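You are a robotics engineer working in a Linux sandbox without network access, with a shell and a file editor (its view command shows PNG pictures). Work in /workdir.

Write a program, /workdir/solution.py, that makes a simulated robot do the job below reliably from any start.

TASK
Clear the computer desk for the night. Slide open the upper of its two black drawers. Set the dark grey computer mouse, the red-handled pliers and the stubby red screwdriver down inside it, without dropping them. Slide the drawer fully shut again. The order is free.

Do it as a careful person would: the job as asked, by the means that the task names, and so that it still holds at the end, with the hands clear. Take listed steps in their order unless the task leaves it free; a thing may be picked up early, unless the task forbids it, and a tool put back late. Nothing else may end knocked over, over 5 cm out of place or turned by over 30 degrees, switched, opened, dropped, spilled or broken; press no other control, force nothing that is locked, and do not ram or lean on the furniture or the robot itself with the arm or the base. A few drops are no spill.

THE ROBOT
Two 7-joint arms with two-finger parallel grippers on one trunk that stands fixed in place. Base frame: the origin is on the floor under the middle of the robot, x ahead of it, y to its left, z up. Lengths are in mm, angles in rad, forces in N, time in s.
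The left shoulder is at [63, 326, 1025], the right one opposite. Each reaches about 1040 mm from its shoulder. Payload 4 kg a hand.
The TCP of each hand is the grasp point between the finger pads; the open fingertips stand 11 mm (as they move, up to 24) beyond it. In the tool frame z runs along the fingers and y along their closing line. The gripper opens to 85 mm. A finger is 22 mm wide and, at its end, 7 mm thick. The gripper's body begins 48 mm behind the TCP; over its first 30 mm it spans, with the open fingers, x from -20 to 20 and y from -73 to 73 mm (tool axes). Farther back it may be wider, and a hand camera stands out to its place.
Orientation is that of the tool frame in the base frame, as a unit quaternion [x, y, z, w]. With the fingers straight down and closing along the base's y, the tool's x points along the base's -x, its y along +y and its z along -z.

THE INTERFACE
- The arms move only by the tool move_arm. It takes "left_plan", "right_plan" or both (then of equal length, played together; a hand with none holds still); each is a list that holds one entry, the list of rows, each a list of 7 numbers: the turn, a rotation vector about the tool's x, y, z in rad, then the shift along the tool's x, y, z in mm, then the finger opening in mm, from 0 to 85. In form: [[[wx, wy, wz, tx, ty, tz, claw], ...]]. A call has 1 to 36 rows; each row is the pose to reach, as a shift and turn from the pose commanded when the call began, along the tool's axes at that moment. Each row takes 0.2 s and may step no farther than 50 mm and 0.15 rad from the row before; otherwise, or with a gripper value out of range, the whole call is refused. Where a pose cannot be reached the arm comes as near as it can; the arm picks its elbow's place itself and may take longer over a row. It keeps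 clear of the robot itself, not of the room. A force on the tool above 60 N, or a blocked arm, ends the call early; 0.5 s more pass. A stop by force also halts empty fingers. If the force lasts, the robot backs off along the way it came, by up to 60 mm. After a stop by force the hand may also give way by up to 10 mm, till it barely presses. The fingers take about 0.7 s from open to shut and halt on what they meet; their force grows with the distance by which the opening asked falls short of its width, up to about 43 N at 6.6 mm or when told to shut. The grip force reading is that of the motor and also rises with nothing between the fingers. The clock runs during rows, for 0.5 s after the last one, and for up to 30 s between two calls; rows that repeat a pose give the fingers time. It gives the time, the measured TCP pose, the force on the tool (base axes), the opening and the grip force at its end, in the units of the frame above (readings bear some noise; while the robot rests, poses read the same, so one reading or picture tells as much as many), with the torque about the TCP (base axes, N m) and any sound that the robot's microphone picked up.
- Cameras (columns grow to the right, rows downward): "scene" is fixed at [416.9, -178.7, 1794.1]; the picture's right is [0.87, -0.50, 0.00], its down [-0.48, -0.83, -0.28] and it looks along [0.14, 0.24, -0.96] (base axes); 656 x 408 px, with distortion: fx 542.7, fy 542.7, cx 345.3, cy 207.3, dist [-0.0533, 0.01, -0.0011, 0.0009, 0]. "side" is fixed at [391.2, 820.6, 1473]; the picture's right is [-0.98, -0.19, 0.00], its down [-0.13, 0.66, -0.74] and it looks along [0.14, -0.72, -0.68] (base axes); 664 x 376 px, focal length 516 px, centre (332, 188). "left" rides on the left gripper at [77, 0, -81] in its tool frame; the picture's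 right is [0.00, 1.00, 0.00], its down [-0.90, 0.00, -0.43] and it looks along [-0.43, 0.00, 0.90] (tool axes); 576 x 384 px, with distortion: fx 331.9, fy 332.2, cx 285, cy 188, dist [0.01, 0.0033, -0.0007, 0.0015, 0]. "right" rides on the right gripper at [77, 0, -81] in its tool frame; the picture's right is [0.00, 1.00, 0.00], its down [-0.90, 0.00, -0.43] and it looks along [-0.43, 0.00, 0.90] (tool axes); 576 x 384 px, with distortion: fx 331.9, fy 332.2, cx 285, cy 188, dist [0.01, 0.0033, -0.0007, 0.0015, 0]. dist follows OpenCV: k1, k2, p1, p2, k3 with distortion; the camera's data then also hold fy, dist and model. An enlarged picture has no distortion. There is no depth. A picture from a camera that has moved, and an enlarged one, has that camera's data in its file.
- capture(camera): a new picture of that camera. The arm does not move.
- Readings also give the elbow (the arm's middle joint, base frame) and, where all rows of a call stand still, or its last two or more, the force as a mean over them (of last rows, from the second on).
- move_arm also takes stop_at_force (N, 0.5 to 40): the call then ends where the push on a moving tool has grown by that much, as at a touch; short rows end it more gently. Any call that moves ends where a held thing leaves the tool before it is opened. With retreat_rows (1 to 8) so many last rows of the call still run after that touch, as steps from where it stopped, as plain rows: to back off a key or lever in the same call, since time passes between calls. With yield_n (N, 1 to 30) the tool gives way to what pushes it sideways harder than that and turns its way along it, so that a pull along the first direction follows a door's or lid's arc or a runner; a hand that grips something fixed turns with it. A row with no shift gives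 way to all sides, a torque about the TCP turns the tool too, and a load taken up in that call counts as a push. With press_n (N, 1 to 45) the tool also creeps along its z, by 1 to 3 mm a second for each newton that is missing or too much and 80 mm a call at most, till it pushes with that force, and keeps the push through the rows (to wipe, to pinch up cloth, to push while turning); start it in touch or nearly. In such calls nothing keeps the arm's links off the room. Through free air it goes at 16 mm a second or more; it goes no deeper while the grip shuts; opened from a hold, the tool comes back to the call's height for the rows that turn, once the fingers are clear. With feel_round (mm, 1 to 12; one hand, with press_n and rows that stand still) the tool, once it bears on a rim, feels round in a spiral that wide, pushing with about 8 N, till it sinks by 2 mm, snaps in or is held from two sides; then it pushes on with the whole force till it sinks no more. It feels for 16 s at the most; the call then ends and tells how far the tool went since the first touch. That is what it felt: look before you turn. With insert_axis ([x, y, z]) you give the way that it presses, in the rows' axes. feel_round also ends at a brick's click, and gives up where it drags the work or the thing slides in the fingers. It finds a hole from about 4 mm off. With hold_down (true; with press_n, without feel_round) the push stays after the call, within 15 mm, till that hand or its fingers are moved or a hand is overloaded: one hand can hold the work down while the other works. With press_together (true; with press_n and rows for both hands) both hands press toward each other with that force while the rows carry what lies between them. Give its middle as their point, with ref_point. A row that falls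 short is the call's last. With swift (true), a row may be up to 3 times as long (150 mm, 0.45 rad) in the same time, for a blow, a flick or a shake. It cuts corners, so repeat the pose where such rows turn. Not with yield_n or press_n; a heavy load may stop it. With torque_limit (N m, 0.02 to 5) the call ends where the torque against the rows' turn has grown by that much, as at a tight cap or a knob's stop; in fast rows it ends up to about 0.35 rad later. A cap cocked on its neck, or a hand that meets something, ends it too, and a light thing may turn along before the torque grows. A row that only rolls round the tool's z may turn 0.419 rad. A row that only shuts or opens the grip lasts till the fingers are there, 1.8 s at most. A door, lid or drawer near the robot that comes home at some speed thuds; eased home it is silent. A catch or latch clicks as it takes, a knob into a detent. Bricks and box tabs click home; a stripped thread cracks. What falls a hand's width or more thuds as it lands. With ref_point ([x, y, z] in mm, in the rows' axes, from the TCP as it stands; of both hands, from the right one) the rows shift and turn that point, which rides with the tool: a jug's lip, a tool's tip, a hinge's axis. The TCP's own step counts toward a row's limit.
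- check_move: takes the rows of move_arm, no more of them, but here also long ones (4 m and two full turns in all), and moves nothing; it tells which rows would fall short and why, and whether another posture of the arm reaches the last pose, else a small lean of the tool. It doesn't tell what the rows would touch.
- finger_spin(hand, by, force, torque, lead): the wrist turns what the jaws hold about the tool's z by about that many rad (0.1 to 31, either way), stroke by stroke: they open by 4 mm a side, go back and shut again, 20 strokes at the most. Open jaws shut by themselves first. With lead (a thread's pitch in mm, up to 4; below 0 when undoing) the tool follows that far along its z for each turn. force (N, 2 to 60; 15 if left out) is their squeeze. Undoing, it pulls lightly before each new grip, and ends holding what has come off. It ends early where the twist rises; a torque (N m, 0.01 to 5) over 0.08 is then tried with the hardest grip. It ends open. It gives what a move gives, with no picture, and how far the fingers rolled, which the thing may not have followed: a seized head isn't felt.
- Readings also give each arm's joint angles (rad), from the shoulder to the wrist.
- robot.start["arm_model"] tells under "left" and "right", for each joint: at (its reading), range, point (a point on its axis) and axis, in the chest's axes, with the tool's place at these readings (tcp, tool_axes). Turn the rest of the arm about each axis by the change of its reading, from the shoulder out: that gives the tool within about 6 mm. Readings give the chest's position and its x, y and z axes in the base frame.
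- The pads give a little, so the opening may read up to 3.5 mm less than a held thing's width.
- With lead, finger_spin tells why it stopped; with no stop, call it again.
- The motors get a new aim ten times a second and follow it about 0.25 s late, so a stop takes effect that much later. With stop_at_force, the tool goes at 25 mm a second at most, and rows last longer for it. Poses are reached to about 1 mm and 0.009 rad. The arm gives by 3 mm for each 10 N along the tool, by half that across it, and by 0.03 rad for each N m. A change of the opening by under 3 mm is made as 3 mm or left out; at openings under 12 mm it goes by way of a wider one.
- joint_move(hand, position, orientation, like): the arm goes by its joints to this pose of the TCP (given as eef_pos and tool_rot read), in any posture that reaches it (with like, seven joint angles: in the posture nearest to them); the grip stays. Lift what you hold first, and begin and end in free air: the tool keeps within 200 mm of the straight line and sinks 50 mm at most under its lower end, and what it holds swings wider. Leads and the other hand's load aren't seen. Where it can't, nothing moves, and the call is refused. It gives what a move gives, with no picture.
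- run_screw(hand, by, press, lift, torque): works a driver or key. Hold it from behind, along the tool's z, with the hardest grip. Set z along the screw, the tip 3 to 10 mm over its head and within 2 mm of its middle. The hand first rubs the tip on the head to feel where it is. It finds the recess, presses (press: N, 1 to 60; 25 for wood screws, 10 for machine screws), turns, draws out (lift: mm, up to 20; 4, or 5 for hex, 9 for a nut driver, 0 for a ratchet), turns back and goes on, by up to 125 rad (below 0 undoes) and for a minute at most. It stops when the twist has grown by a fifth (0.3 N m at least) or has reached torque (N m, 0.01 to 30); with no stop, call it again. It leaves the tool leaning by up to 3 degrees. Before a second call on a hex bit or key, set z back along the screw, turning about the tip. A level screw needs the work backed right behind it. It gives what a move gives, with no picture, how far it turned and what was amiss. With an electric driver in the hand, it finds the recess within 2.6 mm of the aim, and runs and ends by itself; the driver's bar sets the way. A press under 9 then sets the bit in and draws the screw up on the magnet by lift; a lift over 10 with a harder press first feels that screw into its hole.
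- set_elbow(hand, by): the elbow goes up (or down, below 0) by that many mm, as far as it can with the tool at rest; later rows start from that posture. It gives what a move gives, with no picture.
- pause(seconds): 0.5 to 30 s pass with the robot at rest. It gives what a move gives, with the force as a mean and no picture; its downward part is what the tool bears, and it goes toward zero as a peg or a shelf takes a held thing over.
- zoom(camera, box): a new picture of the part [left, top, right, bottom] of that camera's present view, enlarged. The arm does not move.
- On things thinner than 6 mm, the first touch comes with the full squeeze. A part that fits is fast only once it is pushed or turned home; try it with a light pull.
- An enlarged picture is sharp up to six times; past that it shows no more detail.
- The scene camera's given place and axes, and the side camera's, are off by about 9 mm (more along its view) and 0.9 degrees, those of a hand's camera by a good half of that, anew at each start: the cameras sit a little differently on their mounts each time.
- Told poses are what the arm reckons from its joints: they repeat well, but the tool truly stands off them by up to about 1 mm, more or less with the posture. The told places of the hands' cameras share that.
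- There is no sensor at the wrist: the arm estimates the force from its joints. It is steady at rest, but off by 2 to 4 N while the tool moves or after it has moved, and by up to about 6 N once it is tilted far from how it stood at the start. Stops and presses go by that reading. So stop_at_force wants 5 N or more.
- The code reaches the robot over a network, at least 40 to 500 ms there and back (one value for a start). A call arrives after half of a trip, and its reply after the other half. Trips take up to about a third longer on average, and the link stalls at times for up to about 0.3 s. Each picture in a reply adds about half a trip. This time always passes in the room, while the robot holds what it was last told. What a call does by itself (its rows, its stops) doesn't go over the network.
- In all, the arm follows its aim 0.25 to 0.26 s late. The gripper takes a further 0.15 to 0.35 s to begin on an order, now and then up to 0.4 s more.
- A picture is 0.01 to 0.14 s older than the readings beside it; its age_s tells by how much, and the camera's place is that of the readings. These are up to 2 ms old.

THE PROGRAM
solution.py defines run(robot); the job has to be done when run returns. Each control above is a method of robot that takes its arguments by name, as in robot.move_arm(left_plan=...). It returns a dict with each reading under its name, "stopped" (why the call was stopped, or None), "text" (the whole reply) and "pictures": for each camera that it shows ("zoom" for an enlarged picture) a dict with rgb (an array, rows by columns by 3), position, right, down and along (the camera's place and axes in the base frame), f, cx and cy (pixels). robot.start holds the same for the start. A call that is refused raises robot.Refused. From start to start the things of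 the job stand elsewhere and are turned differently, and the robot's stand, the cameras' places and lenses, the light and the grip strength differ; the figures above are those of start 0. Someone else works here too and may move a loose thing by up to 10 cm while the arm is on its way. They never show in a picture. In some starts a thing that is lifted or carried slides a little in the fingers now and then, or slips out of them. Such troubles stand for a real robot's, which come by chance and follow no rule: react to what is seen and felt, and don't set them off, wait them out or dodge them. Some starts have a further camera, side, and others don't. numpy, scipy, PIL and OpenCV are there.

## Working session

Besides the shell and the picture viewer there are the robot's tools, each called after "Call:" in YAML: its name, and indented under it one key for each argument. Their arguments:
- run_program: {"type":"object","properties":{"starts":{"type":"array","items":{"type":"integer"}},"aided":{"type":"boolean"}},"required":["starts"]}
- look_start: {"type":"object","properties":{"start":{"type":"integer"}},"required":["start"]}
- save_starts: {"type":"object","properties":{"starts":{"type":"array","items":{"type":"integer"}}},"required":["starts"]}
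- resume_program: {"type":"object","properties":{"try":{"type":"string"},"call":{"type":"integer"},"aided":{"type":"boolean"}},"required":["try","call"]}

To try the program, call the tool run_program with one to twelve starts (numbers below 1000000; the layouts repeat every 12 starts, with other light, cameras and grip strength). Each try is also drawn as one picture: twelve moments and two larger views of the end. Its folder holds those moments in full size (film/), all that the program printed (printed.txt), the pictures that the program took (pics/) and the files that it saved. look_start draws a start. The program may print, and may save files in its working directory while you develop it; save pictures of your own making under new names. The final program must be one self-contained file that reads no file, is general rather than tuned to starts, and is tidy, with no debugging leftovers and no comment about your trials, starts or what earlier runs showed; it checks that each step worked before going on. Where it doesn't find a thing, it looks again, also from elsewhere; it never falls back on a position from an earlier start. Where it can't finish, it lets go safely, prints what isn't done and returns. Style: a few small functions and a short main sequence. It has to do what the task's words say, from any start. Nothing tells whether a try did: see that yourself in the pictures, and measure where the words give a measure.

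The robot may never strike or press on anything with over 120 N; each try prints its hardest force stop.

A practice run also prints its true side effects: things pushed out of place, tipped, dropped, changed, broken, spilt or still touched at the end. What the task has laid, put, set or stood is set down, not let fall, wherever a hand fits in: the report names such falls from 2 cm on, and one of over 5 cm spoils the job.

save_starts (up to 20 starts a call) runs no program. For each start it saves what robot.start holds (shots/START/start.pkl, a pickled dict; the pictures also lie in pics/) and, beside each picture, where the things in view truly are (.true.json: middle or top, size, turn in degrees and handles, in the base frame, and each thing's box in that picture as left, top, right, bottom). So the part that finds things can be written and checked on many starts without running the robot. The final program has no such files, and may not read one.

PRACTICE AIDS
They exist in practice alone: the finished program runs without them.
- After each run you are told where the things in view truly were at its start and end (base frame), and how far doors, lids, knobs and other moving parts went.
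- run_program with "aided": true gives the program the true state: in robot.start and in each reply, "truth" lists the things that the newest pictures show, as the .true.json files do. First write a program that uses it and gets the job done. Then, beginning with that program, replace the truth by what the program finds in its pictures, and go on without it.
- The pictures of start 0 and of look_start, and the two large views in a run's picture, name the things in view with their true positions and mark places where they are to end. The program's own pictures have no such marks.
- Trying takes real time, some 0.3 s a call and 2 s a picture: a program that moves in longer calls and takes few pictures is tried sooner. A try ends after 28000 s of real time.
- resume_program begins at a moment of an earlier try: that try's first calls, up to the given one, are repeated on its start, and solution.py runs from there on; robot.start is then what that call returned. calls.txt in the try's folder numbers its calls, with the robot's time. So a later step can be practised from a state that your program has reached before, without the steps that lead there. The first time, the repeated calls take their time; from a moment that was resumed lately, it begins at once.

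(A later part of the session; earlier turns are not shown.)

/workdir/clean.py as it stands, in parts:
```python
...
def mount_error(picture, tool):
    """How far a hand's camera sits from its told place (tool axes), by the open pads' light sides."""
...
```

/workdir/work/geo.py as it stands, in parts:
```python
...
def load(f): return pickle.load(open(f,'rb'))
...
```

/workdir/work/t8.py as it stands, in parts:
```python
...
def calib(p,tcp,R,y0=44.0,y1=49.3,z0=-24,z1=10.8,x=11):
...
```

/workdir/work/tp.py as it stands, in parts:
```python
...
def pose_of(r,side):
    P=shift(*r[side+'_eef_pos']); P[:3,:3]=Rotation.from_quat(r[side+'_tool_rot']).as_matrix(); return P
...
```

```bash
cd /workdir && cat src/c_arm.py src/d_plan.py
```

```text
# ---------------------------------------------------------------- moving

UPPER_ARM, FOREARM, WRIST_TO_TCP = 421, 314, 310
HOME_POSTURE = [0, 0.3, 0, 1.6, 0, 0.8, 0]
DOWN = turn(0, np.pi)


def between(start, end, shares):
    """Poses on the straight way from one pose to another."""
    poses = shift(*(start[:3, 3] + np.outer(shares, end[:3, 3] - start[:3, 3])).T)
    swing = Rotation.from_matrix(start[:3, :3].T @ end[:3, :3]).as_rotvec()
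    poses[:, :3, :3] = start[:3, :3] @ Rotation.from_rotvec(np.outer(shares, swing)).as_matrix()
    return poses


def apart(start, end):
    """The distance and the angle between two poses."""
    return np.linalg.norm(end[:3, 3] - start[:3, 3]), Rotation.from_matrix(start[:3, :3].T @ end[:3, :3]).magnitude()


class Arm:
    """One arm with its gripper and its camera."""

    def __init__(self, robot, side):
        self.robot, self.side, self.claw, self.parked = robot, side, 85, False
        base = robot.start["arm_model"][side]["point"][0]
        self.shoulder = np.array(robot.start["chest position"]) + [base[0], base[1], 0]
        outward = turn(2, 0.4 * np.sign(base[1]))
        self.home = shift(*self.shoulder) @ outward @ shift(490) @ turn(1, -0.4) @ DOWN
        self.note(robot.start)
        self.mount_error = mount_error(robot.start["pictures"][side], self.pose)[0]

    def note(self, reply):
        self.pose = shift(*reply[self.side + "_eef_pos"])
        self.pose[:3, :3] = Rotation.from_quat(reply[self.side + "_tool_rot"]).as_matrix()
        self.width = reply[self.side + "_grip_width"]
        return reply["stopped"]

    def plan(self, poses):
        steps = np.linalg.inv(self.pose) @ np.array(poses)
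        turns = Rotation.from_matrix(steps[:, :3, :3]).as_rotvec()
        return {self.side + "_plan": [np.column_stack([turns, steps[:, :3, 3], [self.claw] * len(steps)]).tolist()]}

    def reaches(self, path):
        """Whether the robot can follow these poses from the present posture."""
        return "fall short" not in self.robot.check_move(**self.plan(path))["text"]

    def go(self, goal, step=45, **options):
        """Move straight to a pose, easing in and out."""
        distance, angle = apart(self.pose, goal)
        count = int(1.6 * max(distance / step, angle / 0.14)) + 1
        if count > 36:
            self.go(between(self.pose, goal, [0.5])[0], step, **options)
            return self.go(goal, step, **options)
        shares = (1 - np.cos(np.linspace(0, np.pi, count + 1)[1:])) / 2
        self.parked = False
        stopped = self.note(self.robot.move_arm(**self.plan(between(self.pose, goal, shares)), **options))
        if stopped or apart(self.pose, goal)[0] > 15:
            raise Trouble(stopped or f"the {self.side} hand fell short")

    def feel(self, goal, force):
        """Move slowly toward a pose until something pushes back; tell how far it still is."""
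        count = min(36, int(apart(self.pose, goal)[0] / 3) + 1)
        poses = between(self.pose, goal, np.linspace(0, 1, count + 1)[1:])
        self.note(self.robot.move_arm(**self.plan(poses), stop_at_force=force))
        return apart(self.pose, goal)[0]

    def grip(self, claw):
        """Set the fingers and tell their opening."""
        self.claw = claw
        self.note(self.robot.move_arm(**{self.side + "_plan": [[[0, 0, 0, 0, 0, 0, claw]] * 4]}))
        return self.width

    def go_home(self):
        quaternion = Rotation.from_matrix(self.home[:3, :3]).as_quat()
        self.note(self.robot.joint_move(hand=self.side, position=self.home[:3, 3].tolist(),
                                        orientation=quaternion.tolist(), like=HOME_POSTURE))
        self.parked = True

    def look(self):
        picture = self.robot.capture(camera=self.side)["pictures"][self.side]
        return View(picture, self.pose[:3, :3] @ self.mount_error)

    def forearm(self, poses):
        """The elbow (taken as high as it goes), the wrist and the reach to spare at each pose."""
        wrist = poses[..., :3, 3] - WRIST_TO_TCP * poses[..., :3, 2]
        length = np.linalg.norm(wrist - self.shoulder, axis=-1, keepdims=True)
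        out = (wrist - self.shoulder) / length
        up = ([0, 0, 1] - out * out[..., 2:]) / np.sqrt(1.0001 - out[..., 2:] ** 2)
        along = (length ** 2 + UPPER_ARM ** 2 - FOREARM ** 2) / (2 * length)
        elbow = self.shoulder + along * out + np.sqrt(np.maximum(UPPER_ARM ** 2 - along ** 2, 0)) * up
        bend = np.arccos(np.clip(((wrist - elbow) * poses[..., :3, 2]).sum(-1) / FOREARM, -1, 1))
        return elbow, wrist, np.min([724 - length[..., 0], length[..., 0] - 300, 100 * (1.95 - bend)], axis=0)


# ---------------------------------------------------------------- planning

# Boxes (x from, x to, y from, y to, z from, z to) in the frames of the desk, the drawer and the robot.
FURNITURE = [
    (3, 600, -212, 870, 720, MAT_TOP),  # desk top
    (3, 600, -212, -188, 0, 720),  # side panel
    (20, 600, 172, 870, 0, 720),  # cabinet wall and keyboard tray
    (36, 240, 74, 570, 750, 784),  # keyboard
    (110, 470, 90, 570, 750, 803),  # leads
    (380, 600, -15, 570, 750, 1300),  # monitor
    (180, 600, 560, 870, 750, 1300),  # computer
    (-200, 900, -1500, -520, 0, 900)]  # workbench
DRAWER = [(22, 40, -186, 186, 452, PANEL_TOP), (40, 500, 156, 170, 452, 607), (40, 500, -170, -156, 452, 607),
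          (492, 510, -170, 170, 452, 607)]
STAND = [(-90, 172, -462, 462, 700, 742), (-50, 120, -80, 80, 0, 700)]

# Balls (x, y, z, radius) that fill each thing, in its own frame.
BODIES = {
    "pliers": np.array([(-4, 0, 9, 11), (10, 0, 9, 11), (26, 0, 9, 8), (42, 0, 9, 8)] + [
        (x, side * y, 10, 9) for side in (1, -1)
        for x, y in ((-20, 14), (-33, 21), (-46, 28), (-61, 35), (-77, 41), (-95, 46), (-113, 49))], float),
    "mouse": np.array([(-24, 0, 10, 26), (-5, 0, 10, 27), (14, 0, 9, 25), (30, 0, 7, 21)], float),
    "screwdriver": np.array([(-30, 0, 17, 18), (-17, 0, 17, 17), (-2, 0, 17, 14), (18, 0, 17, 4), (31, 0, 17, 4),
                             (44, 0, 17, 4)], float)}

# Where a thing can be gripped: place on it, height, width, finger opening, sideways tilt that it bears, cost.
SITES = {
    "pliers": [((4, 0, 0), 9, 21, 44, 0.10, 0),
               ((-55, 32, -0.45), 10, 16, 34, 0.14, 1.2), ((-55, -32, 0.45), 10, 16, 34, 0.14, 1.2)],
    "mouse": [((-4, 0, 0), 12, 54, 78, 0.10, 0)],
    "screwdriver": [((-22, 0, 0), 17, 35, 56, 0.35, 0), ((22, 0, 0), 17, 6, 24, 0.6, 1.5)]}


def fingertip(claw):
    """How far the fingertips stand beyond the TCP at this opening."""
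    return 57.15 * np.sqrt(1 - (claw / 114.3 - 0.094) ** 2) - 32.4


def hand_balls(claw):
    """Balls (x, y, z, radius) that fill the hand and the wrist, in the tool frame."""
    y, tip = claw / 2, fingertip(claw)
    half = [(x, y + 4, tip - back, 5) for x in (-6, 6) for back in (5, 17, 29)]
    half += [(0, y + 16, tip - 52, 19), (0, 45 + 0.28 * y, -75, 20), (58, 30, -155, 25)]
    middle = [(0, 0, -80, 33), (81, 0, -102, 22), (55, 0, -120, 15), (58, 0, -155, 25), (-40, 0, -96, 20),
              (-40, 0, -112, 20), (0, 0, -WRIST_TO_TCP, 55)] + [(0, 0, -z, 42) for z in range(115, 290, 35)]
    return np.vstack([half, np.multiply(half, [1, -1, 1, 1]), middle])


def moved_balls(pose, balls):
    return np.column_stack([moved(pose, balls[:, :3]), balls[:, 3]])


def box_gaps(points, frame, boxes):
    """The distance from each point to the nearest of the boxes."""
    points = np.float32(moved(np.linalg.inv(frame), points))
    return np.min([np.linalg.norm(points - np.clip(points, box[::2], box[1::2]), axis=-1)
                   for box in np.float32(boxes)], axis=0)


class Room:
    """What is known of the desk, the drawer's opening and the things."""

    def __init__(self, desk):
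        self.desk, self.opening, self.on_desk, self.in_drawer = desk, 0, {}, {}

    def drawer(self, opening=None):
        return self.desk @ shift(-(self.opening if opening is None else opening))

    def margin(self, arm, poses, balls, opening=None, without=None):
        """The room to spare at each pose, for the arm and for balls that ride on its tool.

        Small balls, such as the finger pads, are meant to come close, so their gaps count threefold.
        """
        elbow, wrist, reach = arm.forearm(poses)
        forearm = np.stack([wrist + share * (elbow - wrist) for share in (0.25, 0.5, 0.75, 1)], -2)
        points = np.concatenate([moved(poses, balls[:, :3]), forearm], -2)
        radii = np.append(balls[:, 3], [55] * 4)
        gaps = np.minimum(box_gaps(points, self.desk, FURNITURE), box_gaps(points, self.drawer(opening), DRAWER))
        gaps = np.minimum(gaps, box_gaps(points, np.eye(4), STAND))
        things = {**self.on_desk, **{name: self.drawer(opening) @ pose for name, pose in self.in_drawer.items()}}
        for name in things.keys() - {without}:
            for ball in moved_balls(things[name], BODIES[name]):
                gaps = np.minimum(gaps, np.linalg.norm(points - ball[:3], axis=-1) - ball[3])
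        return np.minimum(((gaps - radii) * np.where(radii <= 5, 3, 1)).min(-1), reach)

    def routes(self, arm, goal):
        """Clear ways from the arm's pose to a goal: straight, or over ever higher levels."""
        balls = hand_balls(arm.claw)
        needed = min(10, self.margin(arm, np.array([arm.pose, goal]), balls).min() - 2)
        for level in (0, 800, 880, 960, 1040):
            path = [shift(z=max(0, level - pose[2, 3])) @ pose for pose in (arm.pose, goal)]
            path = [pose for pose, end in zip(path, (arm.pose, goal)) if pose[2, 3] > end[2, 3]] + [goal]
            legs = [between(start, end, np.linspace(0, 1, 20)) for start, end in zip([arm.pose] + path, path)]
            if self.margin(arm, np.concatenate(legs), balls).min() >= needed:
                yield path


def tightness(margin, wish=16):
    """A cost that is nil with room to spare and endless with none."""
    return np.where(margin > 0, 2 * np.maximum(1 - margin / wish, 0) ** 2, np.inf)


def cheapest(costs, count):
    return [k for k in np.argsort(costs)[:count] if np.isfinite(costs[k])]


def holds(site, clearance):
    """Tool poses in a thing's frame that grip it at a site, the same without sideways tilt, and their costs."""
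    place, height, width, claw, bearable_roll, cost = site
    flip, pitch, roll = grid((0, np.pi), np.radians(np.arange(0, 61, 3)), np.radians(np.arange(-45, 46, 3)))
    lean = turn(1, -pitch) @ DOWN
    rise_x, rise_y, rise_z = np.abs((turn(0, roll) @ lean)[:, 2, :3]).T
    corner = np.max([fingertip(gap) * rise_z + (gap / 2 + 7) * rise_y for gap in (width, claw)], axis=0)
    above_site = clearance + corner + 11 * rise_x - height
    bite = fingertip(width) * rise_z + 11 * rise_x - above_site
    across = np.minimum(np.maximum(bite, 0) / (rise_x + 1e-6), 22) / 2 - 11
    lean = lean @ shift(-across, 0, -(above_site + across * rise_x) / rise_z)
    at_site = placed(place, height) @ turn(2, flip)
    costs = cost + (pitch / 0.8) ** 2 + (roll / bearable_roll) ** 2 + np.maximum(12 - bite, 0) / 6
    return at_site @ turn(0, roll) @ lean, at_site @ lean, np.where((bite > 3) & (abs(roll) < 2.5 * bearable_roll), costs, np.inf)


def grasps(room, arms, name):
    """Ways to take a thing off the desk, best first."""
    found = []
    for arm, site in itertools.product(arms, SITES[name]):
        tilted, level, costs = holds(site, 4.5 if name == "mouse" else 2.5)
        poses = room.on_desk[name] @ tilted
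        keep = np.flatnonzero(np.isfinite(costs) & (arm.forearm(poses)[2] > 0))
        approach = poses[keep, None] @ shift(z=[0, -15, -30, -60])
        margin = np.minimum(room.margin(arm, approach, hand_balls(site[3])).min(1),
                            room.margin(arm, approach[:, -1], hand_balls(85)))
        costs = costs[keep] + tightness(margin)
        found += [SimpleNamespace(cost=costs[k], arm=arm, hold=tilted[keep[k]], level=level[keep[k]],
                                  width=site[2], claw=site[3]) for k in cheapest(costs, 3)]
    return sorted(found, key=lambda grasp: grasp.cost)


def drops(room, view, name, grasp):
    """Ways down into the drawer, best first: the tool's poses over it, above its floor and at rest."""
    x, y, yaw, slant = grid(range(90, 420, 22), range(-130, 131, 20), np.radians(np.arange(0, 360, 12)), (0, 0.3, 0.6))
    body, arm = BODIES[name], grasp.arm
    spots = placed((x, y, yaw), DRAWER_FLOOR)
    inside = (np.abs(moved(spots, body[:, :3])[..., :2] - [266, 0]) + body[:, 3:] < [216, 146]).all((1, 2))
    rest = room.drawer() @ spots @ grasp.level
    swing = np.arccos(np.clip((room.drawer() @ spots)[:, :2, 0] @ room.on_desk[name][:2, 0], -1, 1))
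    feet = moved(room.drawer() @ spots, body[:, :3] * [1, 1, 0]).reshape(-1, 3)
    bare = np.concatenate([view.read(np.full(len(part), WOOD), part)[0] > 0.6 for part in np.array_split(feet, 40)])
    costs = 1.5 * (1 - bare.reshape(len(x), -1).mean(1)) + 0.3 * swing ** 2 + 0.5 * slant - abs(y) / 300
    keep = np.flatnonzero(inside & (arm.forearm(rest)[2] > 0))

    balls = np.vstack([hand_balls(grasp.claw), moved_balls(np.linalg.inv(grasp.level), body)])
    way_up = np.column_stack([-np.outer(slant, room.desk[:2, 0]), np.ones(len(x))])
    top, margin = CARRY_HEIGHT - DRAWER_FLOOR, np.full(len(x), np.inf)
    for height in (0, top, 250, 200, 150, 100, 50, 285, 225):
        poses = shift(*(height * way_up[keep]).T) @ rest[keep]
        margin[keep] = np.minimum(margin[keep], room.margin(arm, poses, balls, without=name))
        keep = keep[margin[keep] > 0]
    for k in keep[cheapest(costs[keep] + tightness(margin[keep], 22), 300)][::15]:
        yield [shift(*(height * way_up[k])) @ rest[k] for height in (top, 60, 0)]


def handle_grips():
    """Level tool poses that pinch the handle from above and below, in the drawer's frame, and their costs."""
    yaw, tilt, roll = grid(np.radians(np.arange(-42, 43, 6)), (0.07, 0.14, 0.21), (-np.pi / 2, np.pi / 2))
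    poses = shift(0, 0, HANDLE_Z) @ turn(2, yaw) @ turn(1, np.pi / 2 + tilt) @ turn(2, roll)
    lead = np.abs(poses[:, 0, :3]) @ [11, 14.5, fingertip(15)]
    return poses @ shift(z=(20 - lead) / poses[:, 0, 2]), (yaw / 0.5) ** 2 + (tilt / 0.2) ** 2


def panel_grips():
    """Tool poses that take the front panel by its top edge, in the drawer's frame, and their costs."""
    y, lean, flip = grid(range(-150, 151, 30), np.radians(np.arange(-40, 41, 10)), (-np.pi / 2, np.pi / 2))
    return shift(31, y, PANEL_TOP - 2) @ turn(0, lean) @ DOWN @ turn(2, flip), (y / 150) ** 2 + (lean / 0.6) ** 2
```

```bash
cd /workdir && cat src/e_job.py src/z_dev.py; cat work/t8.py work/tp.py work/plan_test.py work/t9.py work/m.py
```

```text
# ---------------------------------------------------------------- the job

CARRY_HEIGHT, AJAR, WIDE_OPEN = 815, 140, 350
SURE = 0.5


class Job:
    def __init__(self, robot):
        self.robot, self.arms = robot, [Arm(robot, "left"), Arm(robot, "right")]
        self.room = self.view = self.surveyor = None

    def park(self, arm):
        if arm.parked:
            return
        route = next((path for path in self.room.routes(arm, arm.home) if arm.reaches(path)), None)
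        for pose in route or [shift(z=max(0, 930 - arm.pose[2, 3])) @ arm.pose]:
            arm.go(pose)
        arm.go_home()

    def begin(self, options, task):
        """Take the first option (arm, path, ...) that the robot can follow and go to its path's start."""
        for option in itertools.islice(options, 30):
            arm, path = option[:2]
            self.park(self.arms[arm is self.arms[0]])
            for route in itertools.islice(self.room.routes(arm, path[0]), 2):
                if arm.reaches(route + path[1:]):
                    for pose in route:
                        arm.go(pose)
                    return option
        raise Trouble(f"found no way to {task}")

    def survey(self, y=-40):
        """Look at the desk and the drawer from above."""
        heading, back = grid((0, -0.25, 0.25), (-190, -150))
        poses = self.room.desk @ shift(back, y, 1040) @ turn(2, heading) @ turn(1, -0.87) @ DOWN
        arms = sorted(self.arms, key=lambda arm: (arm.parked, -arm.forearm(poses[0])[2]))
        options = ((arm, [pose]) for arm in arms for pose in poses if arm.forearm(pose)[2] > 20)
        self.view = self.begin(options, "look at the desk")[0].look()
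        return self.view

    def find_desk(self):
        spots, yaws = grid(range(0, 1100, 15), range(-1000, 1000, 15)).T, np.radians(np.arange(-92, 93, 4))
        place, match = View(self.robot.start["pictures"]["scene"]).fit(DESK_CORNER, 0, spots, yaws, 15)
        for arm in self.arms:
            arm.go_home()
        if match < SURE:
            raise Trouble("can't find the desk")
        self.room = Room(placed(place))
        view = self.survey()
        spots = place[:2] + grid(range(-48, 49, 3), range(-48, 49, 3)).T
        edge_place, edge_match = view.fit(DESK_EDGE, 0, spots, place[2] + np.radians(np.arange(-4, 4.1, 0.5)), 3)
        handle_place, match = view.fit(HANDLE, 0, spots, edge_place[2] + np.array([0, 0.002]), 3)
        print("desk", place, edge_place, edge_match, handle_place, match)
        if min(match, edge_match) < SURE:
            raise Trouble("can't find the drawer's handle")
        self.room.desk = placed(handle_place)

    def find_things(self, view):
        room = self.room
        spots = moved(room.desk, grid(range(10, 480, 6), range(-220, 400, 6), [0]).T)[:, :2]
        floor = moved(room.drawer(), grid(range(60, 480, 6), range(-150, 151, 6), [0]).T)[:, :2]
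        yaws = np.radians(np.arange(0, 360, 8))
        for name, looks in LOOKS.items():
            place, match = view.fit(looks, MAT_TOP, spots, yaws, 6)
            inner, inner_match = view.fit(looks, DRAWER_FLOOR + 5, floor, yaws, 6)
            print("find", name, place, match, inner, inner_match)
            if name not in room.in_drawer and match > SURE:
                room.on_desk[name] = placed(place, MAT_TOP)

    def slide(self, grips, width, goal):
        """Grip the drawer and slide it to the given opening."""
        room, (grips, costs), claw = self.room, grips, width + 24
        bulk = hand_balls(claw)[hand_balls(claw)[:, 3] > 5]
        options = []
        for arm in self.arms:
            margin = np.min([room.margin(arm, room.drawer(opening) @ grips @ shift(z=back), bulk, opening)
                             for opening in (room.opening, goal) for back in (0, -55)], axis=0)
            total = costs + tightness(margin, 30) + 0.2 * arm.parked
            options += [(total[k], arm, grips[k]) for k in cheapest(total, 10)]
        options = [(arm, [room.drawer(opening) @ grip @ shift(z=back) for opening, back in (
            (room.opening, -55), (room.opening, 0), (goal, 0), (goal, -55))], grip)
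            for _, arm, grip in sorted(options, key=lambda option: option[0])]
        arm, path, grip = self.begin(options, "grip the drawer")
        arm.grip(claw)
        arm.go(path[1] @ shift(z=-22))
        if abs(grip[2, 2]) < 0.5:
            arm.feel(path[1] @ shift(z=12), 7)
            print("touch", (np.linalg.inv(path[1]) @ arm.pose)[:3, 3])
            arm.go(arm.pose @ shift(z=-3.5))
        else:
            arm.feel(path[1], 8)
        if abs(arm.grip(0) - width) > 5:
            raise Trouble("missed the drawer")
        start, opening, out = arm.pose, room.opening, -room.desk[:3, 0]
        try:
            arm.go(shift(*out * (max(goal, 12) - opening)) @ start, 22, yield_n=10)
            if goal == 0:
                arm.feel(shift(*out * -30) @ arm.pose, 15)
        finally:
            room.opening = opening + (arm.pose - start)[:3, 3] @ out
        print("opening", room.opening, arm.width)
        if abs(arm.width - width) > 5:
            raise Trouble("lost the drawer")
        arm.grip(claw)
        arm.go(arm.pose @ shift(z=-55))
        arm.grip(85)

    def open_drawer(self):
        room = self.room
        corners = np.array([(22, y, 710) for y in range(-186, 187, 31)])
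        widest = max(opening for opening in range(AJAR, WIDE_OPEN + 1, 5)
                     if box_gaps(moved(room.drawer(opening), corners), np.eye(4), STAND).min() > 15)
        self.slide(handle_grips(), 15, AJAR)
        self.slide(panel_grips(), 18, widest)

    def shut_drawer(self):
        self.slide(panel_grips(), 18, AJAR)
        self.slide(handle_grips(), 15, 0)
        view, room = self.survey(), self.room
        spots = moved(room.desk, grid(range(-150, 10, 3), [0], [0]).T)[:, :2]
        place, match = view.fit(HANDLE, 0, spots, np.arctan2(room.desk[1, 0], room.desk[0, 0]) + np.array([0, 0.002]), 3)
        print("shut", moved(np.linalg.inv(room.desk), [[*place[:2], 0]]), match)

    def relocate(self, arm, name):
        """Look at a thing from close by and tell whether it still lies about where it was."""
        before = self.room.on_desk[name]
        spots = before[:2, 3] + grid(range(-130, 131, 5), range(-130, 131, 5)).T
        place, match = arm.look().fit(LOOKS[name], MAT_TOP, spots, np.radians(np.arange(0, 360, 8)), 5)
        print("relocate", name, place, match)
        if match < SURE:
            raise Trouble(f"lost sight of the {name}")
        self.room.on_desk[name] = placed(place, MAT_TOP)
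        distance, angle = apart(before, self.room.on_desk[name])
        return distance < 12 and angle < 0.2

    def stow(self, name):
        room = self.room

        def options():
            for grasp in grasps(room, self.arms, name):
                pose = room.on_desk[name] @ grasp.hold
                way = [pose @ shift(z=-130), pose, shift(z=CARRY_HEIGHT - MAT_TOP) @ pose]
                for drop in itertools.islice(drops(room, self.view, name, grasp), 6):
                    yield grasp.arm, way + drop, grasp

        arm, path, grasp = self.begin(options(), f"move the {name}")
        print("plan", name, arm.side, grasp.cost, grasp.width, grasp.hold[:3, 2], (np.linalg.inv(room.drawer()) @ path[-1])[:3, 2:].T)
        for back in (-60, -35):
            if not self.relocate(arm, name):
                raise Trouble(f"the {name} has moved")
            pose = room.on_desk[name] @ grasp.hold
            if back == -35:
                arm.grip(grasp.claw)
            arm.go(pose @ shift(z=back))
        if arm.feel(pose, 8) > 5:
            raise Trouble(f"something is in the way at the {name}")
        if abs(arm.grip(0) - grasp.width) > 6:
            raise Trouble(f"missed the {name}")
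        arm.go(shift(z=CARRY_HEIGHT - MAT_TOP) @ pose, 25)
        arm.look()
        over, low, rest = path[-3:]
        arm.go(over, 35)
        arm.go(low, 35)
        print("touch", arm.feel(between(low, rest, [1.2])[0], 6), arm.width, arm.pose[2, 3] - rest[2, 3])
        arm.look()
        arm.grip(grasp.claw)
        room.in_drawer[name] = np.linalg.inv(room.drawer()) @ arm.pose @ np.linalg.inv(grasp.level)
        del room.on_desk[name]
        arm.go(low, 25)
        arm.look()
        arm.go(over)
        arm.grip(85)


def run(robot):
    job = Job(robot)
    job.find_desk()
    job.find_things(job.view)
    job.open_drawer()
    for name in LOOKS:
        job.find_things(job.survey())
        job.stow(name)
    job.find_things(job.survey())
    job.shut_drawer()
    for arm in job.arms:
        job.park(arm)


# ---- development wrapper
_run = run
class _Log:
    def __init__(s, robot): s._r = robot; s.start = robot.start; s.Refused = robot.Refused; s.n = 0
    def __getattr__(s, k):
        f = getattr(s._r, k)
        def g(**kw):
            s.n += 1
            r = f(**kw)
            side = kw.get('hand') or ('left' if 'left_plan' in kw else 'right')
            if k in ('move_arm', 'joint_move'):
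                o = {a: b for a, b in kw.items() if a in ('stop_at_force', 'yield_n', 'press_n')}
                extra = [l for l in r['text'].split('\n') if not l.startswith(('left', 'right', 't:', 'chest', 'stopped'))]
                print(f"  #{s.n} {k[:4]} {side[0]} t={r['t']:.0f} p={np.round(r[side+'_eef_pos']).astype(int).tolist()} F={r[side+'_ft_force']} w={r[side+'_grip_width']} g={r[side+'_grasp_force']} q={np.round(r[side+'_joint angles'],1).tolist()} {o or ''} {(r['stopped'] or '')[:110]} {extra or ''}")
            elif k == 'check_move':
                if 'fall short' in r['text']: print(f"  #{s.n} check", r['text'][:220])
            else:
                print(f"  #{s.n} {k} {kw}")
                import pickle
                for c, p in r['pictures'].items():
                    pickle.dump(dict(pic=p, truth=r.get('truth'), arms={a.side: (a.pose, a.mount_error) for a in _ARMS}), open(f'c{s.n:03d}_{c}.pkl', 'wb'))
            return r
        return g
_ARMS = []
_init = Arm.__init__
def _init2(self, *a):
    _init(self, *a); _ARMS.append(self); print('mount', self.side, self.mount_error)
Arm.__init__ = _init2
def run(robot):
    np.set_printoptions(precision=2, suppress=True, linewidth=200)
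    import time; t = time.process_time()
    try: _run(_Log(robot))
    finally:
        print('cpu', time.process_time() - t)
import sys,glob,json; sys.path.insert(0,'work')
from geo import *
from scipy.spatial.transform import Rotation as Rot
from scipy.ndimage import map_coordinates
np.set_printoptions(precision=2)
def calib(p,tcp,R,y0=44.0,y1=49.3,z0=-24,z1=10.8,x=11):
    g=np.log(cv2.GaussianBlur(p['rgb'].mean(2).astype(np.float32),(0,0),1)+10)
    pairs=[]
    for z in np.linspace(z0+2,z1-2,6): pairs+=[[(y0+.6,z),(y0-.6,z)],[(y1-.6,z),(y1+.6,z)]]
    for y in np.linspace(y0+1,y1-1,4): pairs+=[[(y,z0+.6),(y,z0-.6)],[(y,z1-1),(y,z1+1)]]
    P=np.array([[(x,s*y,z) for y,z in pr] for pr in pairs for s in (1,-1)]).reshape(-1,3)@R.T+tcp
    best=np.zeros(3); C=np.array([p['right'],p['down'],p['along']])
    for step,n in ((np.array([.8,.8,2]),14),(np.array([.2,.2,.4]),6)):
        ax=np.arange(-n,n+1)
        G=(np.stack(np.meshgrid(ax,ax,ax),-1).reshape(-1,3)*step)@C+best
        uv=proj(p,P[None]-G[:,None])
        v=map_coordinates(g,[uv[:,1],uv[:,0]],order=1,mode='nearest').reshape(len(G),-1,2)
        sc=np.tanh((v[...,0]-v[...,1])/.6).mean(1); best=G[sc.argmax()]
    return best@R,sc.max(),C@best
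if __name__=='__main__':
  A=[];S=[];B=[]
  for d in sorted(glob.glob('shots/*'),key=lambda d:int(d[6:])):
    s=load(d+'/start.pkl')
    if 'side' not in s['pictures']: print('no side',d)
    for side in ('left','right'):
        p=s['pictures'][side]; R=Rot.from_quat(s[side+'_tool_rot']).as_matrix()
        e,sc,c=calib(p,np.array(s[side+'_eef_pos']),R); A.append(e);S.append(sc);B.append(c)
  print(np.mean(A,0),np.std(A,0),np.mean(B,0),np.std(B,0),np.abs(B).max(0),np.sort(S)[:10],np.median(S))
  print(np.array(A)[:10])
  import collections
  print(collections.Counter((load(d+'/start.pkl')['pictures']['left']['f'],load(d+'/start.pkl')['pictures']['left']['cx']) for d in glob.glob('shots/*')).most_common(4))
import sys,glob,json,time,pickle; sys.path.insert(0,'work')
from t9 import truth,deskframe,load
exec(open('src/a_head.py').read()+open('src/b_see.py').read())
np.set_printoptions(precision=2,suppress=True,linewidth=200)
NAMES={'pliers':'pliers','mouse':'computer mouse','screwdriver':'stubby screwdriver'}
def trueplace(T,n):
    t=T[NAMES[n]]; yaw=np.radians(t['yaw']); c=np.array(t['centre'][:2])
    if n=='pliers': c=moved(placed([*c,yaw]),[[36,-26,0]])[0,:2]
    return np.r_[c,yaw]
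def wrap(a): return (a+np.pi)%(2*np.pi)-np.pi
def err(p,t): return np.r_[p[:2]-t[:2],np.degrees(wrap(p[2]-t[2]))]
def pose_of(r,side):
    P=shift(*r[side+'_eef_pos']); P[:3,:3]=Rotation.from_quat(r[side+'_tool_rot']).as_matrix(); return P
if __name__=='__main__':
  print(len(DESK_CORNER),{k:len(v) for k,v in LOOKS.items()})
  ds=sorted(glob.glob('shots/*'),key=lambda d:int(d[6:]))
  E=[]
  for d in ds[:int(sys.argv[1])]:
    s=load(d+'/start.pkl'); T=truth(d); o,yaw=deskframe(T); t0=time.time()
    v=View(s['pictures']['scene'])
    desk,sc=v.fit(DESK_CORNER,0,grid(np.arange(0,1100,15),np.arange(-1000,1000,15)).T,np.radians(np.arange(-90,91,4)),15)
    e=err(desk,np.r_[o,yaw]); line=f'{d} {time.time()-t0:.1f}s desk {e} {sc:.2f}'; row=[*e,sc]
    spots=moved(placed(desk),grid(np.arange(10,480,6),np.arange(-220,400,6),[0]).T)[:,:2]
    for n in LOOKS:
        p,sc=v.fit(LOOKS[n],MAT_TOP,spots,np.radians(np.arange(0,360,8)),6)
        p=np.r_[moved(placed([*o,yaw])@np.linalg.inv(placed(desk)),[[*p[:2],0]])[0,:2],p[2]+yaw-desk[2]]
        e=err(p,trueplace(T,n)); line+=f' | {n[:3]} {e.round(0)} {sc:.2f}'; row+=[*e,sc]
    E.append(row)
    if len(E)<5 or np.abs(np.array(row[4:]).reshape(3,4)[:,:3]).max()>12: print(line,round(time.time()-t0,1),flush=True)
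  E=np.array(E); print('median',np.median(E,0)); print('max',np.abs(E).max(0)); print('min',E[:,3::4].min(0))
import sys,glob,time; sys.path.insert(0,'work')
from tp import truth,deskframe,load,trueplace
exec(open('clean.py').read())
np.set_printoptions(precision=2,suppress=True,linewidth=200)
class R: pass
class V:
    def read(s,c,p): return np.ones((1,len(p)))
mount_error=lambda *a:(np.zeros(3),1)
for i in map(int,sys.argv[1:]):
    d=f'shots/{i}'; r=R(); r.start=load(d+'/start.pkl'); T=truth(d); o,yaw=deskframe(T)
    arms=[Arm(r,'left'),Arm(r,'right')]; room=Room(placed([*o,yaw]))
    room.on_desk={n:placed(trueplace(T,n),753) for n in LOOKS}; room.opening=315 if i==7 else 350
    for n in LOOKS:
        t=time.time(); G=grasps(room,arms,n)
        if not G: print(i,n,'NO GRASP'); del room.on_desk[n]; continue
        g=G[0]; t1=time.time(); D=next(drops(room,V(),n,g),None)
        s=f'{i} {n[:5]} {g.arm.side[0]} c={g.cost:.2f} w={g.width} tilt={np.degrees(np.arccos(-g.hold[2,2])):.0f} roll={np.degrees(np.arcsin(g.hold[2,1])):.0f} {t1-t:.1f}s {time.time()-t1:.1f}s'
        if D is None: print(s,'NO DROP')
        else:
            P=np.linalg.inv(room.drawer())@D[2]; room.in_drawer[n]=P@np.linalg.inv(g.level)
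            print(s,'rest',P[:3,3].round(),'z',P[:3,2],'slant %.1f'%(np.linalg.norm((D[0]-D[2])[:2,3])/345))
        del room.on_desk[n]
import sys,glob,json; sys.path.insert(0,'work')
from geo import *
from mont import mont
np.set_printoptions(precision=2)
def truth(d):
    T={}
    for f in glob.glob(d+'/pics/*.true.json'):
        for t in json.load(open(f))['things']: T[t['name']]=t
    return T
def deskframe(T):
    t=T['desk upper drawer']; yaw=np.radians(T['computer mouse']['yaw']+1.0)
    return np.array(t['handles'][0][:2]),yaw
def ortho_desk(p,o,yaw,u0,u1,v0,v1,z,res):
    U,V=np.meshgrid(np.arange(u1,u0,-res),np.arange(v1,v0,-res),indexing='ij')
    c,s=np.cos(yaw),np.sin(yaw)
    P=np.stack([o[0]+c*U-s*V,o[1]+s*U+c*V,np.full_like(U,z)],-1).reshape(-1,3)
    uv=proj(p,P).reshape(*U.shape,2).astype(np.float32)
    return cv2.remap(p['rgb'],uv[...,0],uv[...,1],cv2.INTER_LINEAR)
if __name__=='__main__':
    acc=[]; ims=[]
    for d in sorted(glob.glob('shots/*'),key=lambda d:int(d[6:])):
        s=load(d+'/start.pkl'); T=truth(d); o,yaw=deskframe(T)
        im=ortho_desk(s['pictures']['scene'],o,yaw,-300,700,-800,900,750,2.)
        acc.append(im)
    A=np.array(acc).astype(np.float32); A[A.sum(-1)==0]=np.nan
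    m=np.nan_to_num(np.nanmedian(A,0)).astype(np.uint8).copy()
    for k in range(0,1700,100):
        cv2.line(m,(k//2,0),(k//2,8),(0,255,255)); cv2.putText(m,str(900-k),(k//2+2,18),0,.35,(255,255,0))
        cv2.line(m,(0,k//2),(8,k//2),(0,255,255)); cv2.putText(m,str(700-k),(10,k//2+4),0,.35,(255,255,0))
    mont([m,acc[7],acc[3],acc[19]],2,'work/v.png')
import sys,cv2
sys.path.insert(0,'/workdir/work')
from mont import mont
out=sys.argv[1]; cols=int(sys.argv[2]); sc=float(sys.argv[3])
ims=[]
for f in sys.argv[4:]:
    im=cv2.imread(f)[:,:,::-1].copy()
    cv2.putText(im,'/'.join(f.split('/')[-3:])[-34:],(3,14),0,0.45,(255,255,0),1)
    ims.append(im)
mont(ims,cols,out,sc)
```

```bash
cd /workdir && cat > work/t10.py <<'EOF'
import sys,glob,time; sys.path.insert(0,'work')
from tp import *
import t8
for i in range(8):
    s=load(f'shots/{i}/start.pkl')
    for side in ('left','right'):
        P=pose_of(s,side); t=time.time()
        e,sc=mount_error(s['pictures'][side],P); t=time.time()-t
        e2,sc2,_=t8.calib(s['pictures'][side],P[:3,3],P[:3,:3],z0=-26.5,z1=8.3)
        print(i,side,e,round(float(sc),2),'|',e2,round(sc2,2),round(t,2))
EOF
python3 work/t10.py
```

```text
0 left [-1.81 -1.   -1.42] 0.76 | [-1.81 -1.   -1.31] 0.76 0.06
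0 right [ 4.15  0.75 -5.22] 0.7 | [ 4.37  0.8  -5.45] 0.7 0.03
1 left [1.82 3.5  1.42] 0.78 | [1.81 3.6  1.31] 0.78 0.04
1 right [-0.58 -3.25  4.71] 0.71 | [-0.8  -3.2   4.94] 0.71 0.05
2 left [-0.91  0.02 12.32] 0.8 | [-0.86  0.02 12.45] 0.69 0.09
2 right [ 1.01 -4.25  6.02] 0.76 | [ 1.01 -4.4   6.25] 0.77 0.03
3 left [-1.22 -4.49  6.62] 0.78 | [-1.13 -4.59  6.56] 0.77 0.04
3 right [-4.32 -4.74  7.91] 0.74 | [-4.5  -4.59  8.05] 0.74 0.05
4 left [ 1.13 -3.25  0.54] 0.69 | [ 1.27 -3.4   0.6 ] 0.65 0.04
4 right [ 0.27 -5.25  2.34] 0.73 | [ 0.41 -5.2   2.4 ] 0.73 0.04
5 left [-0.58 -2.49 -6.93] 0.74 | [-0.84 -2.59 -6.61] 0.74 0.04
5 right [ 3.03  8.49 -5.77] 0.68 | [ 2.94  8.39 -5.7 ] 0.7 0.04
6 left [-0.94 -2.   -2.11] 0.79 | [-0.94 -2.   -2.22] 0.78 0.04
6 right [2.71 5.25 1.29] 0.76 | [2.71 5.4  1.29] 0.77 0.04
7 left [-6.45  3.25 13.54] 0.68 | [-6.54  3.2  13.28] 0.65 0.03
7 right [0.01 3.   0.56] 0.64 | [0.01 3.   0.44] 0.62 0.04
```

View /workdir/start0/pics/000_scene.png

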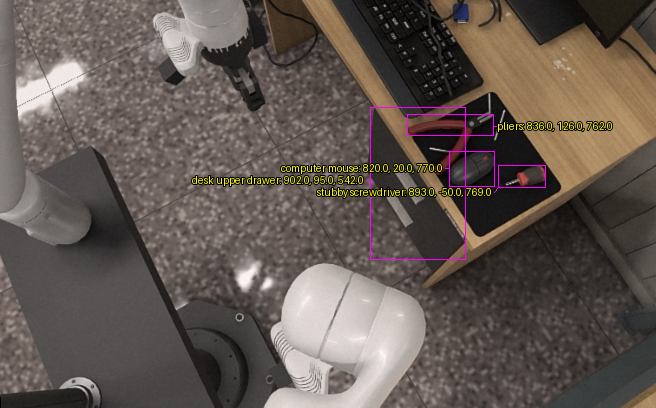

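Call:
run_program:
  starts: [0]
  aided: true

```text
start 0: the program ran to its end; ended at 294 s after 136 calls; force stops 0; side effects: none; picture: runs/008_start0/film.png
truly, at the start (base frame, mm): desk upper drawer middle [902.0, 95.0, 542.0], slid to 0.0 (shut 0.0, open 362.0); computer mouse middle [820.0, 20.0, 770.0], turned 0.0 degrees; pliers middle [836.0, 126.0, 762.0], turned 0.0 degrees; stubby screwdriver middle [893.0, -50.0, 769.0], turned 168.0 degrees
truly, at the end (base frame, mm): desk upper drawer middle [902.0, 95.0, 542.0], slid to 0.1 (shut 0.0, open 362.0); computer mouse middle [889.0, 8.0, 500.0], turned -58.0 degrees; pliers middle [993.0, 191.0, 488.0], turned 36.0 degrees; stubby screwdriver middle [1081.0, 73.0, 486.0], turned 178.0 degrees
truly, parts that move: desk upper drawer slides from 0 (shut) to 362 (open) mm: 0 at the start, 0 to 345.1 on the way, 0.1 at the end; pliers' moving handle turns from 0 (shut) to 25 (open) degrees: -0 at the start, -0 to 0.8 on the way, 0.8 at the end; desk lower drawer slides from 0 (shut) to 362 (open) mm: 0 at the start, 0 to 0 on the way, 0 at the end; keyboard enter key slides from 0 (shut) to 3 (open) mm: -0 at the start, -0 to -0 on the way, -0 at the end; monitor power button slides from 0 (shut) to 3 (open) mm: -0 at the start, -0 to -0 on the way, -0 at the end
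7, 0.3, 1.2, 0.9]   
  #115 move r t=244 p=[624, 64, 770] F=[-0.1, 0.2, -0.2] w=41.5 g=0.1 q=[0.5, 1.2, -0.3, 0.7, 0.3, 1.3, 0.9]   
  #116 move r t=246 p=[624, 63, 769] F=[1.7, 1.9, -0.1] w=85.2 g=0.0 q=[0.5, 1.2, -0.3, 0.7, 0.3, 1.3, 0.9]   
  #118 move r t=247 p=[624, 63, 801] F=[-0.1, 2.1, 2.6] w=85.2 g=0.1 q=[0.5, 1.2, -0.3, 0.6, 0.3, 1.3, 0.9]   
  #119 move r t=254 p=[532, 73, 800] F=[-4.2, 0.2, 1.4] w=85.2 g=0.1 q=[0.2, 2.1, -1.3, 2.0, 0.5, -1.9, -0.1]   
  #120 move r t=256 p=[532, 73, 591] F=[-3.7, -0.5, 0.8] w=85.2 g=0.1 q=[0.3, 2.2, -0.9, 1.5, 0.4, -1.8, -0.7]   
  #121 move r t=258 p=[532, 72, 591] F=[-3.3, -0.1, 0.9] w=38.9 g=0.1 q=[0.3, 2.2, -0.9, 1.5, 0.4, -1.8, -0.6]   
  #122 move r t=259 p=[563, 84, 589] F=[-4.0, 0.3, 2.5] w=38.9 g=0.0 q=[0.3, 2.1, -0.9, 1.4, 0.4, -1.7, -0.7]   
  #123 move r t=262 p=[589, 92, 586] F=[-6.3, 2.1, 2.0] w=38.9 g=0.1 q=[0.3, 2.1, -0.8, 1.3, 0.3, -1.7, -0.8] {'stop_at_force': 7} stopped in row 12 (right hand): the force on the tool changed by as much as was asked; the commanded pose now  
touch [0.54 0.71 5.26]
  #124 move r t=263 p=[586, 91, 587] F=[-5.1, 3.4, 0.7] w=38.9 g=0.1 q=[0.3, 2.1, -0.8, 1.3, 0.3, -1.7, -0.8]   
  #125 move r t=265 p=[586, 92, 589] F=[-4.5, 3.0, 4.0] w=14.9 g=42.6 q=[0.3, 2.1, -0.8, 1.3, 0.3, -1.7, -0.8]   
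  #126 move r t=268 p=[715, 94, 589] F=[-5.1, -0.8, 5.7] w=14.9 g=43.1 q=[0.3, 2.0, -0.8, 1.0, 0.3, -1.3, -0.9] {'yield_n': 10}  
  #127 move r t=270 p=[722, 94, 589] F=[-5.3, -0.7, 3.1] w=14.9 g=42.9 q=[0.3, 2.0, -0.8, 1.0, 0.3, -1.3, -0.9] {'stop_at_force': 15} stopped in row 6 (right hand): the force on the tool changed by as much as was asked; the commanded pose now l ['heard: click']
opening 4.510367180929251 14.9
  #128 move r t=272 p=[722, 94, 589] F=[-5.0, -0.4, 2.9] w=39.1 g=0.0 q=[0.3, 2.0, -0.8, 1.0, 0.3, -1.3, -0.9]   
  #129 move r t=273 p=[671, 74, 593] F=[-5.9, 1.8, 3.0] w=39.1 g=0.0 q=[0.3, 2.0, -0.8, 1.2, 0.3, -1.5, -0.9]   
  #130 move r t=275 p=[670, 76, 592] F=[-6.4, 1.4, 3.1] w=84.7 g=0.1 q=[0.3, 2.0, -0.8, 1.2, 0.3, -1.5, -0.9]   
  #132 move r t=279 p=[543, 53, 1041] F=[-2.1, -0.5, 1.6] w=84.7 g=0.0 q=[0.4, 0.6, -0.9, 1.6, -1.7, -1.2, 1.3]   
  #133 capture {'camera': 'right'}
shut [[0. 0. 0.]] 0.793510913848877
  #135 move r t=284 p=[510, -521, 1027] F=[-1.7, 1.2, 0.3] w=84.7 g=0.1 q=[-1.3, 0.5, -1.3, 1.8, -2.4, -0.9, 2.5]   
  #136 join r t=294 p=[511, -521, 1025] F=[-1.8, 0.7, 0.5] w=84.7 g=0.1 q=[-0.2, 0.2, 0.2, 1.8, -0.1, 0.8, 0.1]   
cpu 17.464839754
```

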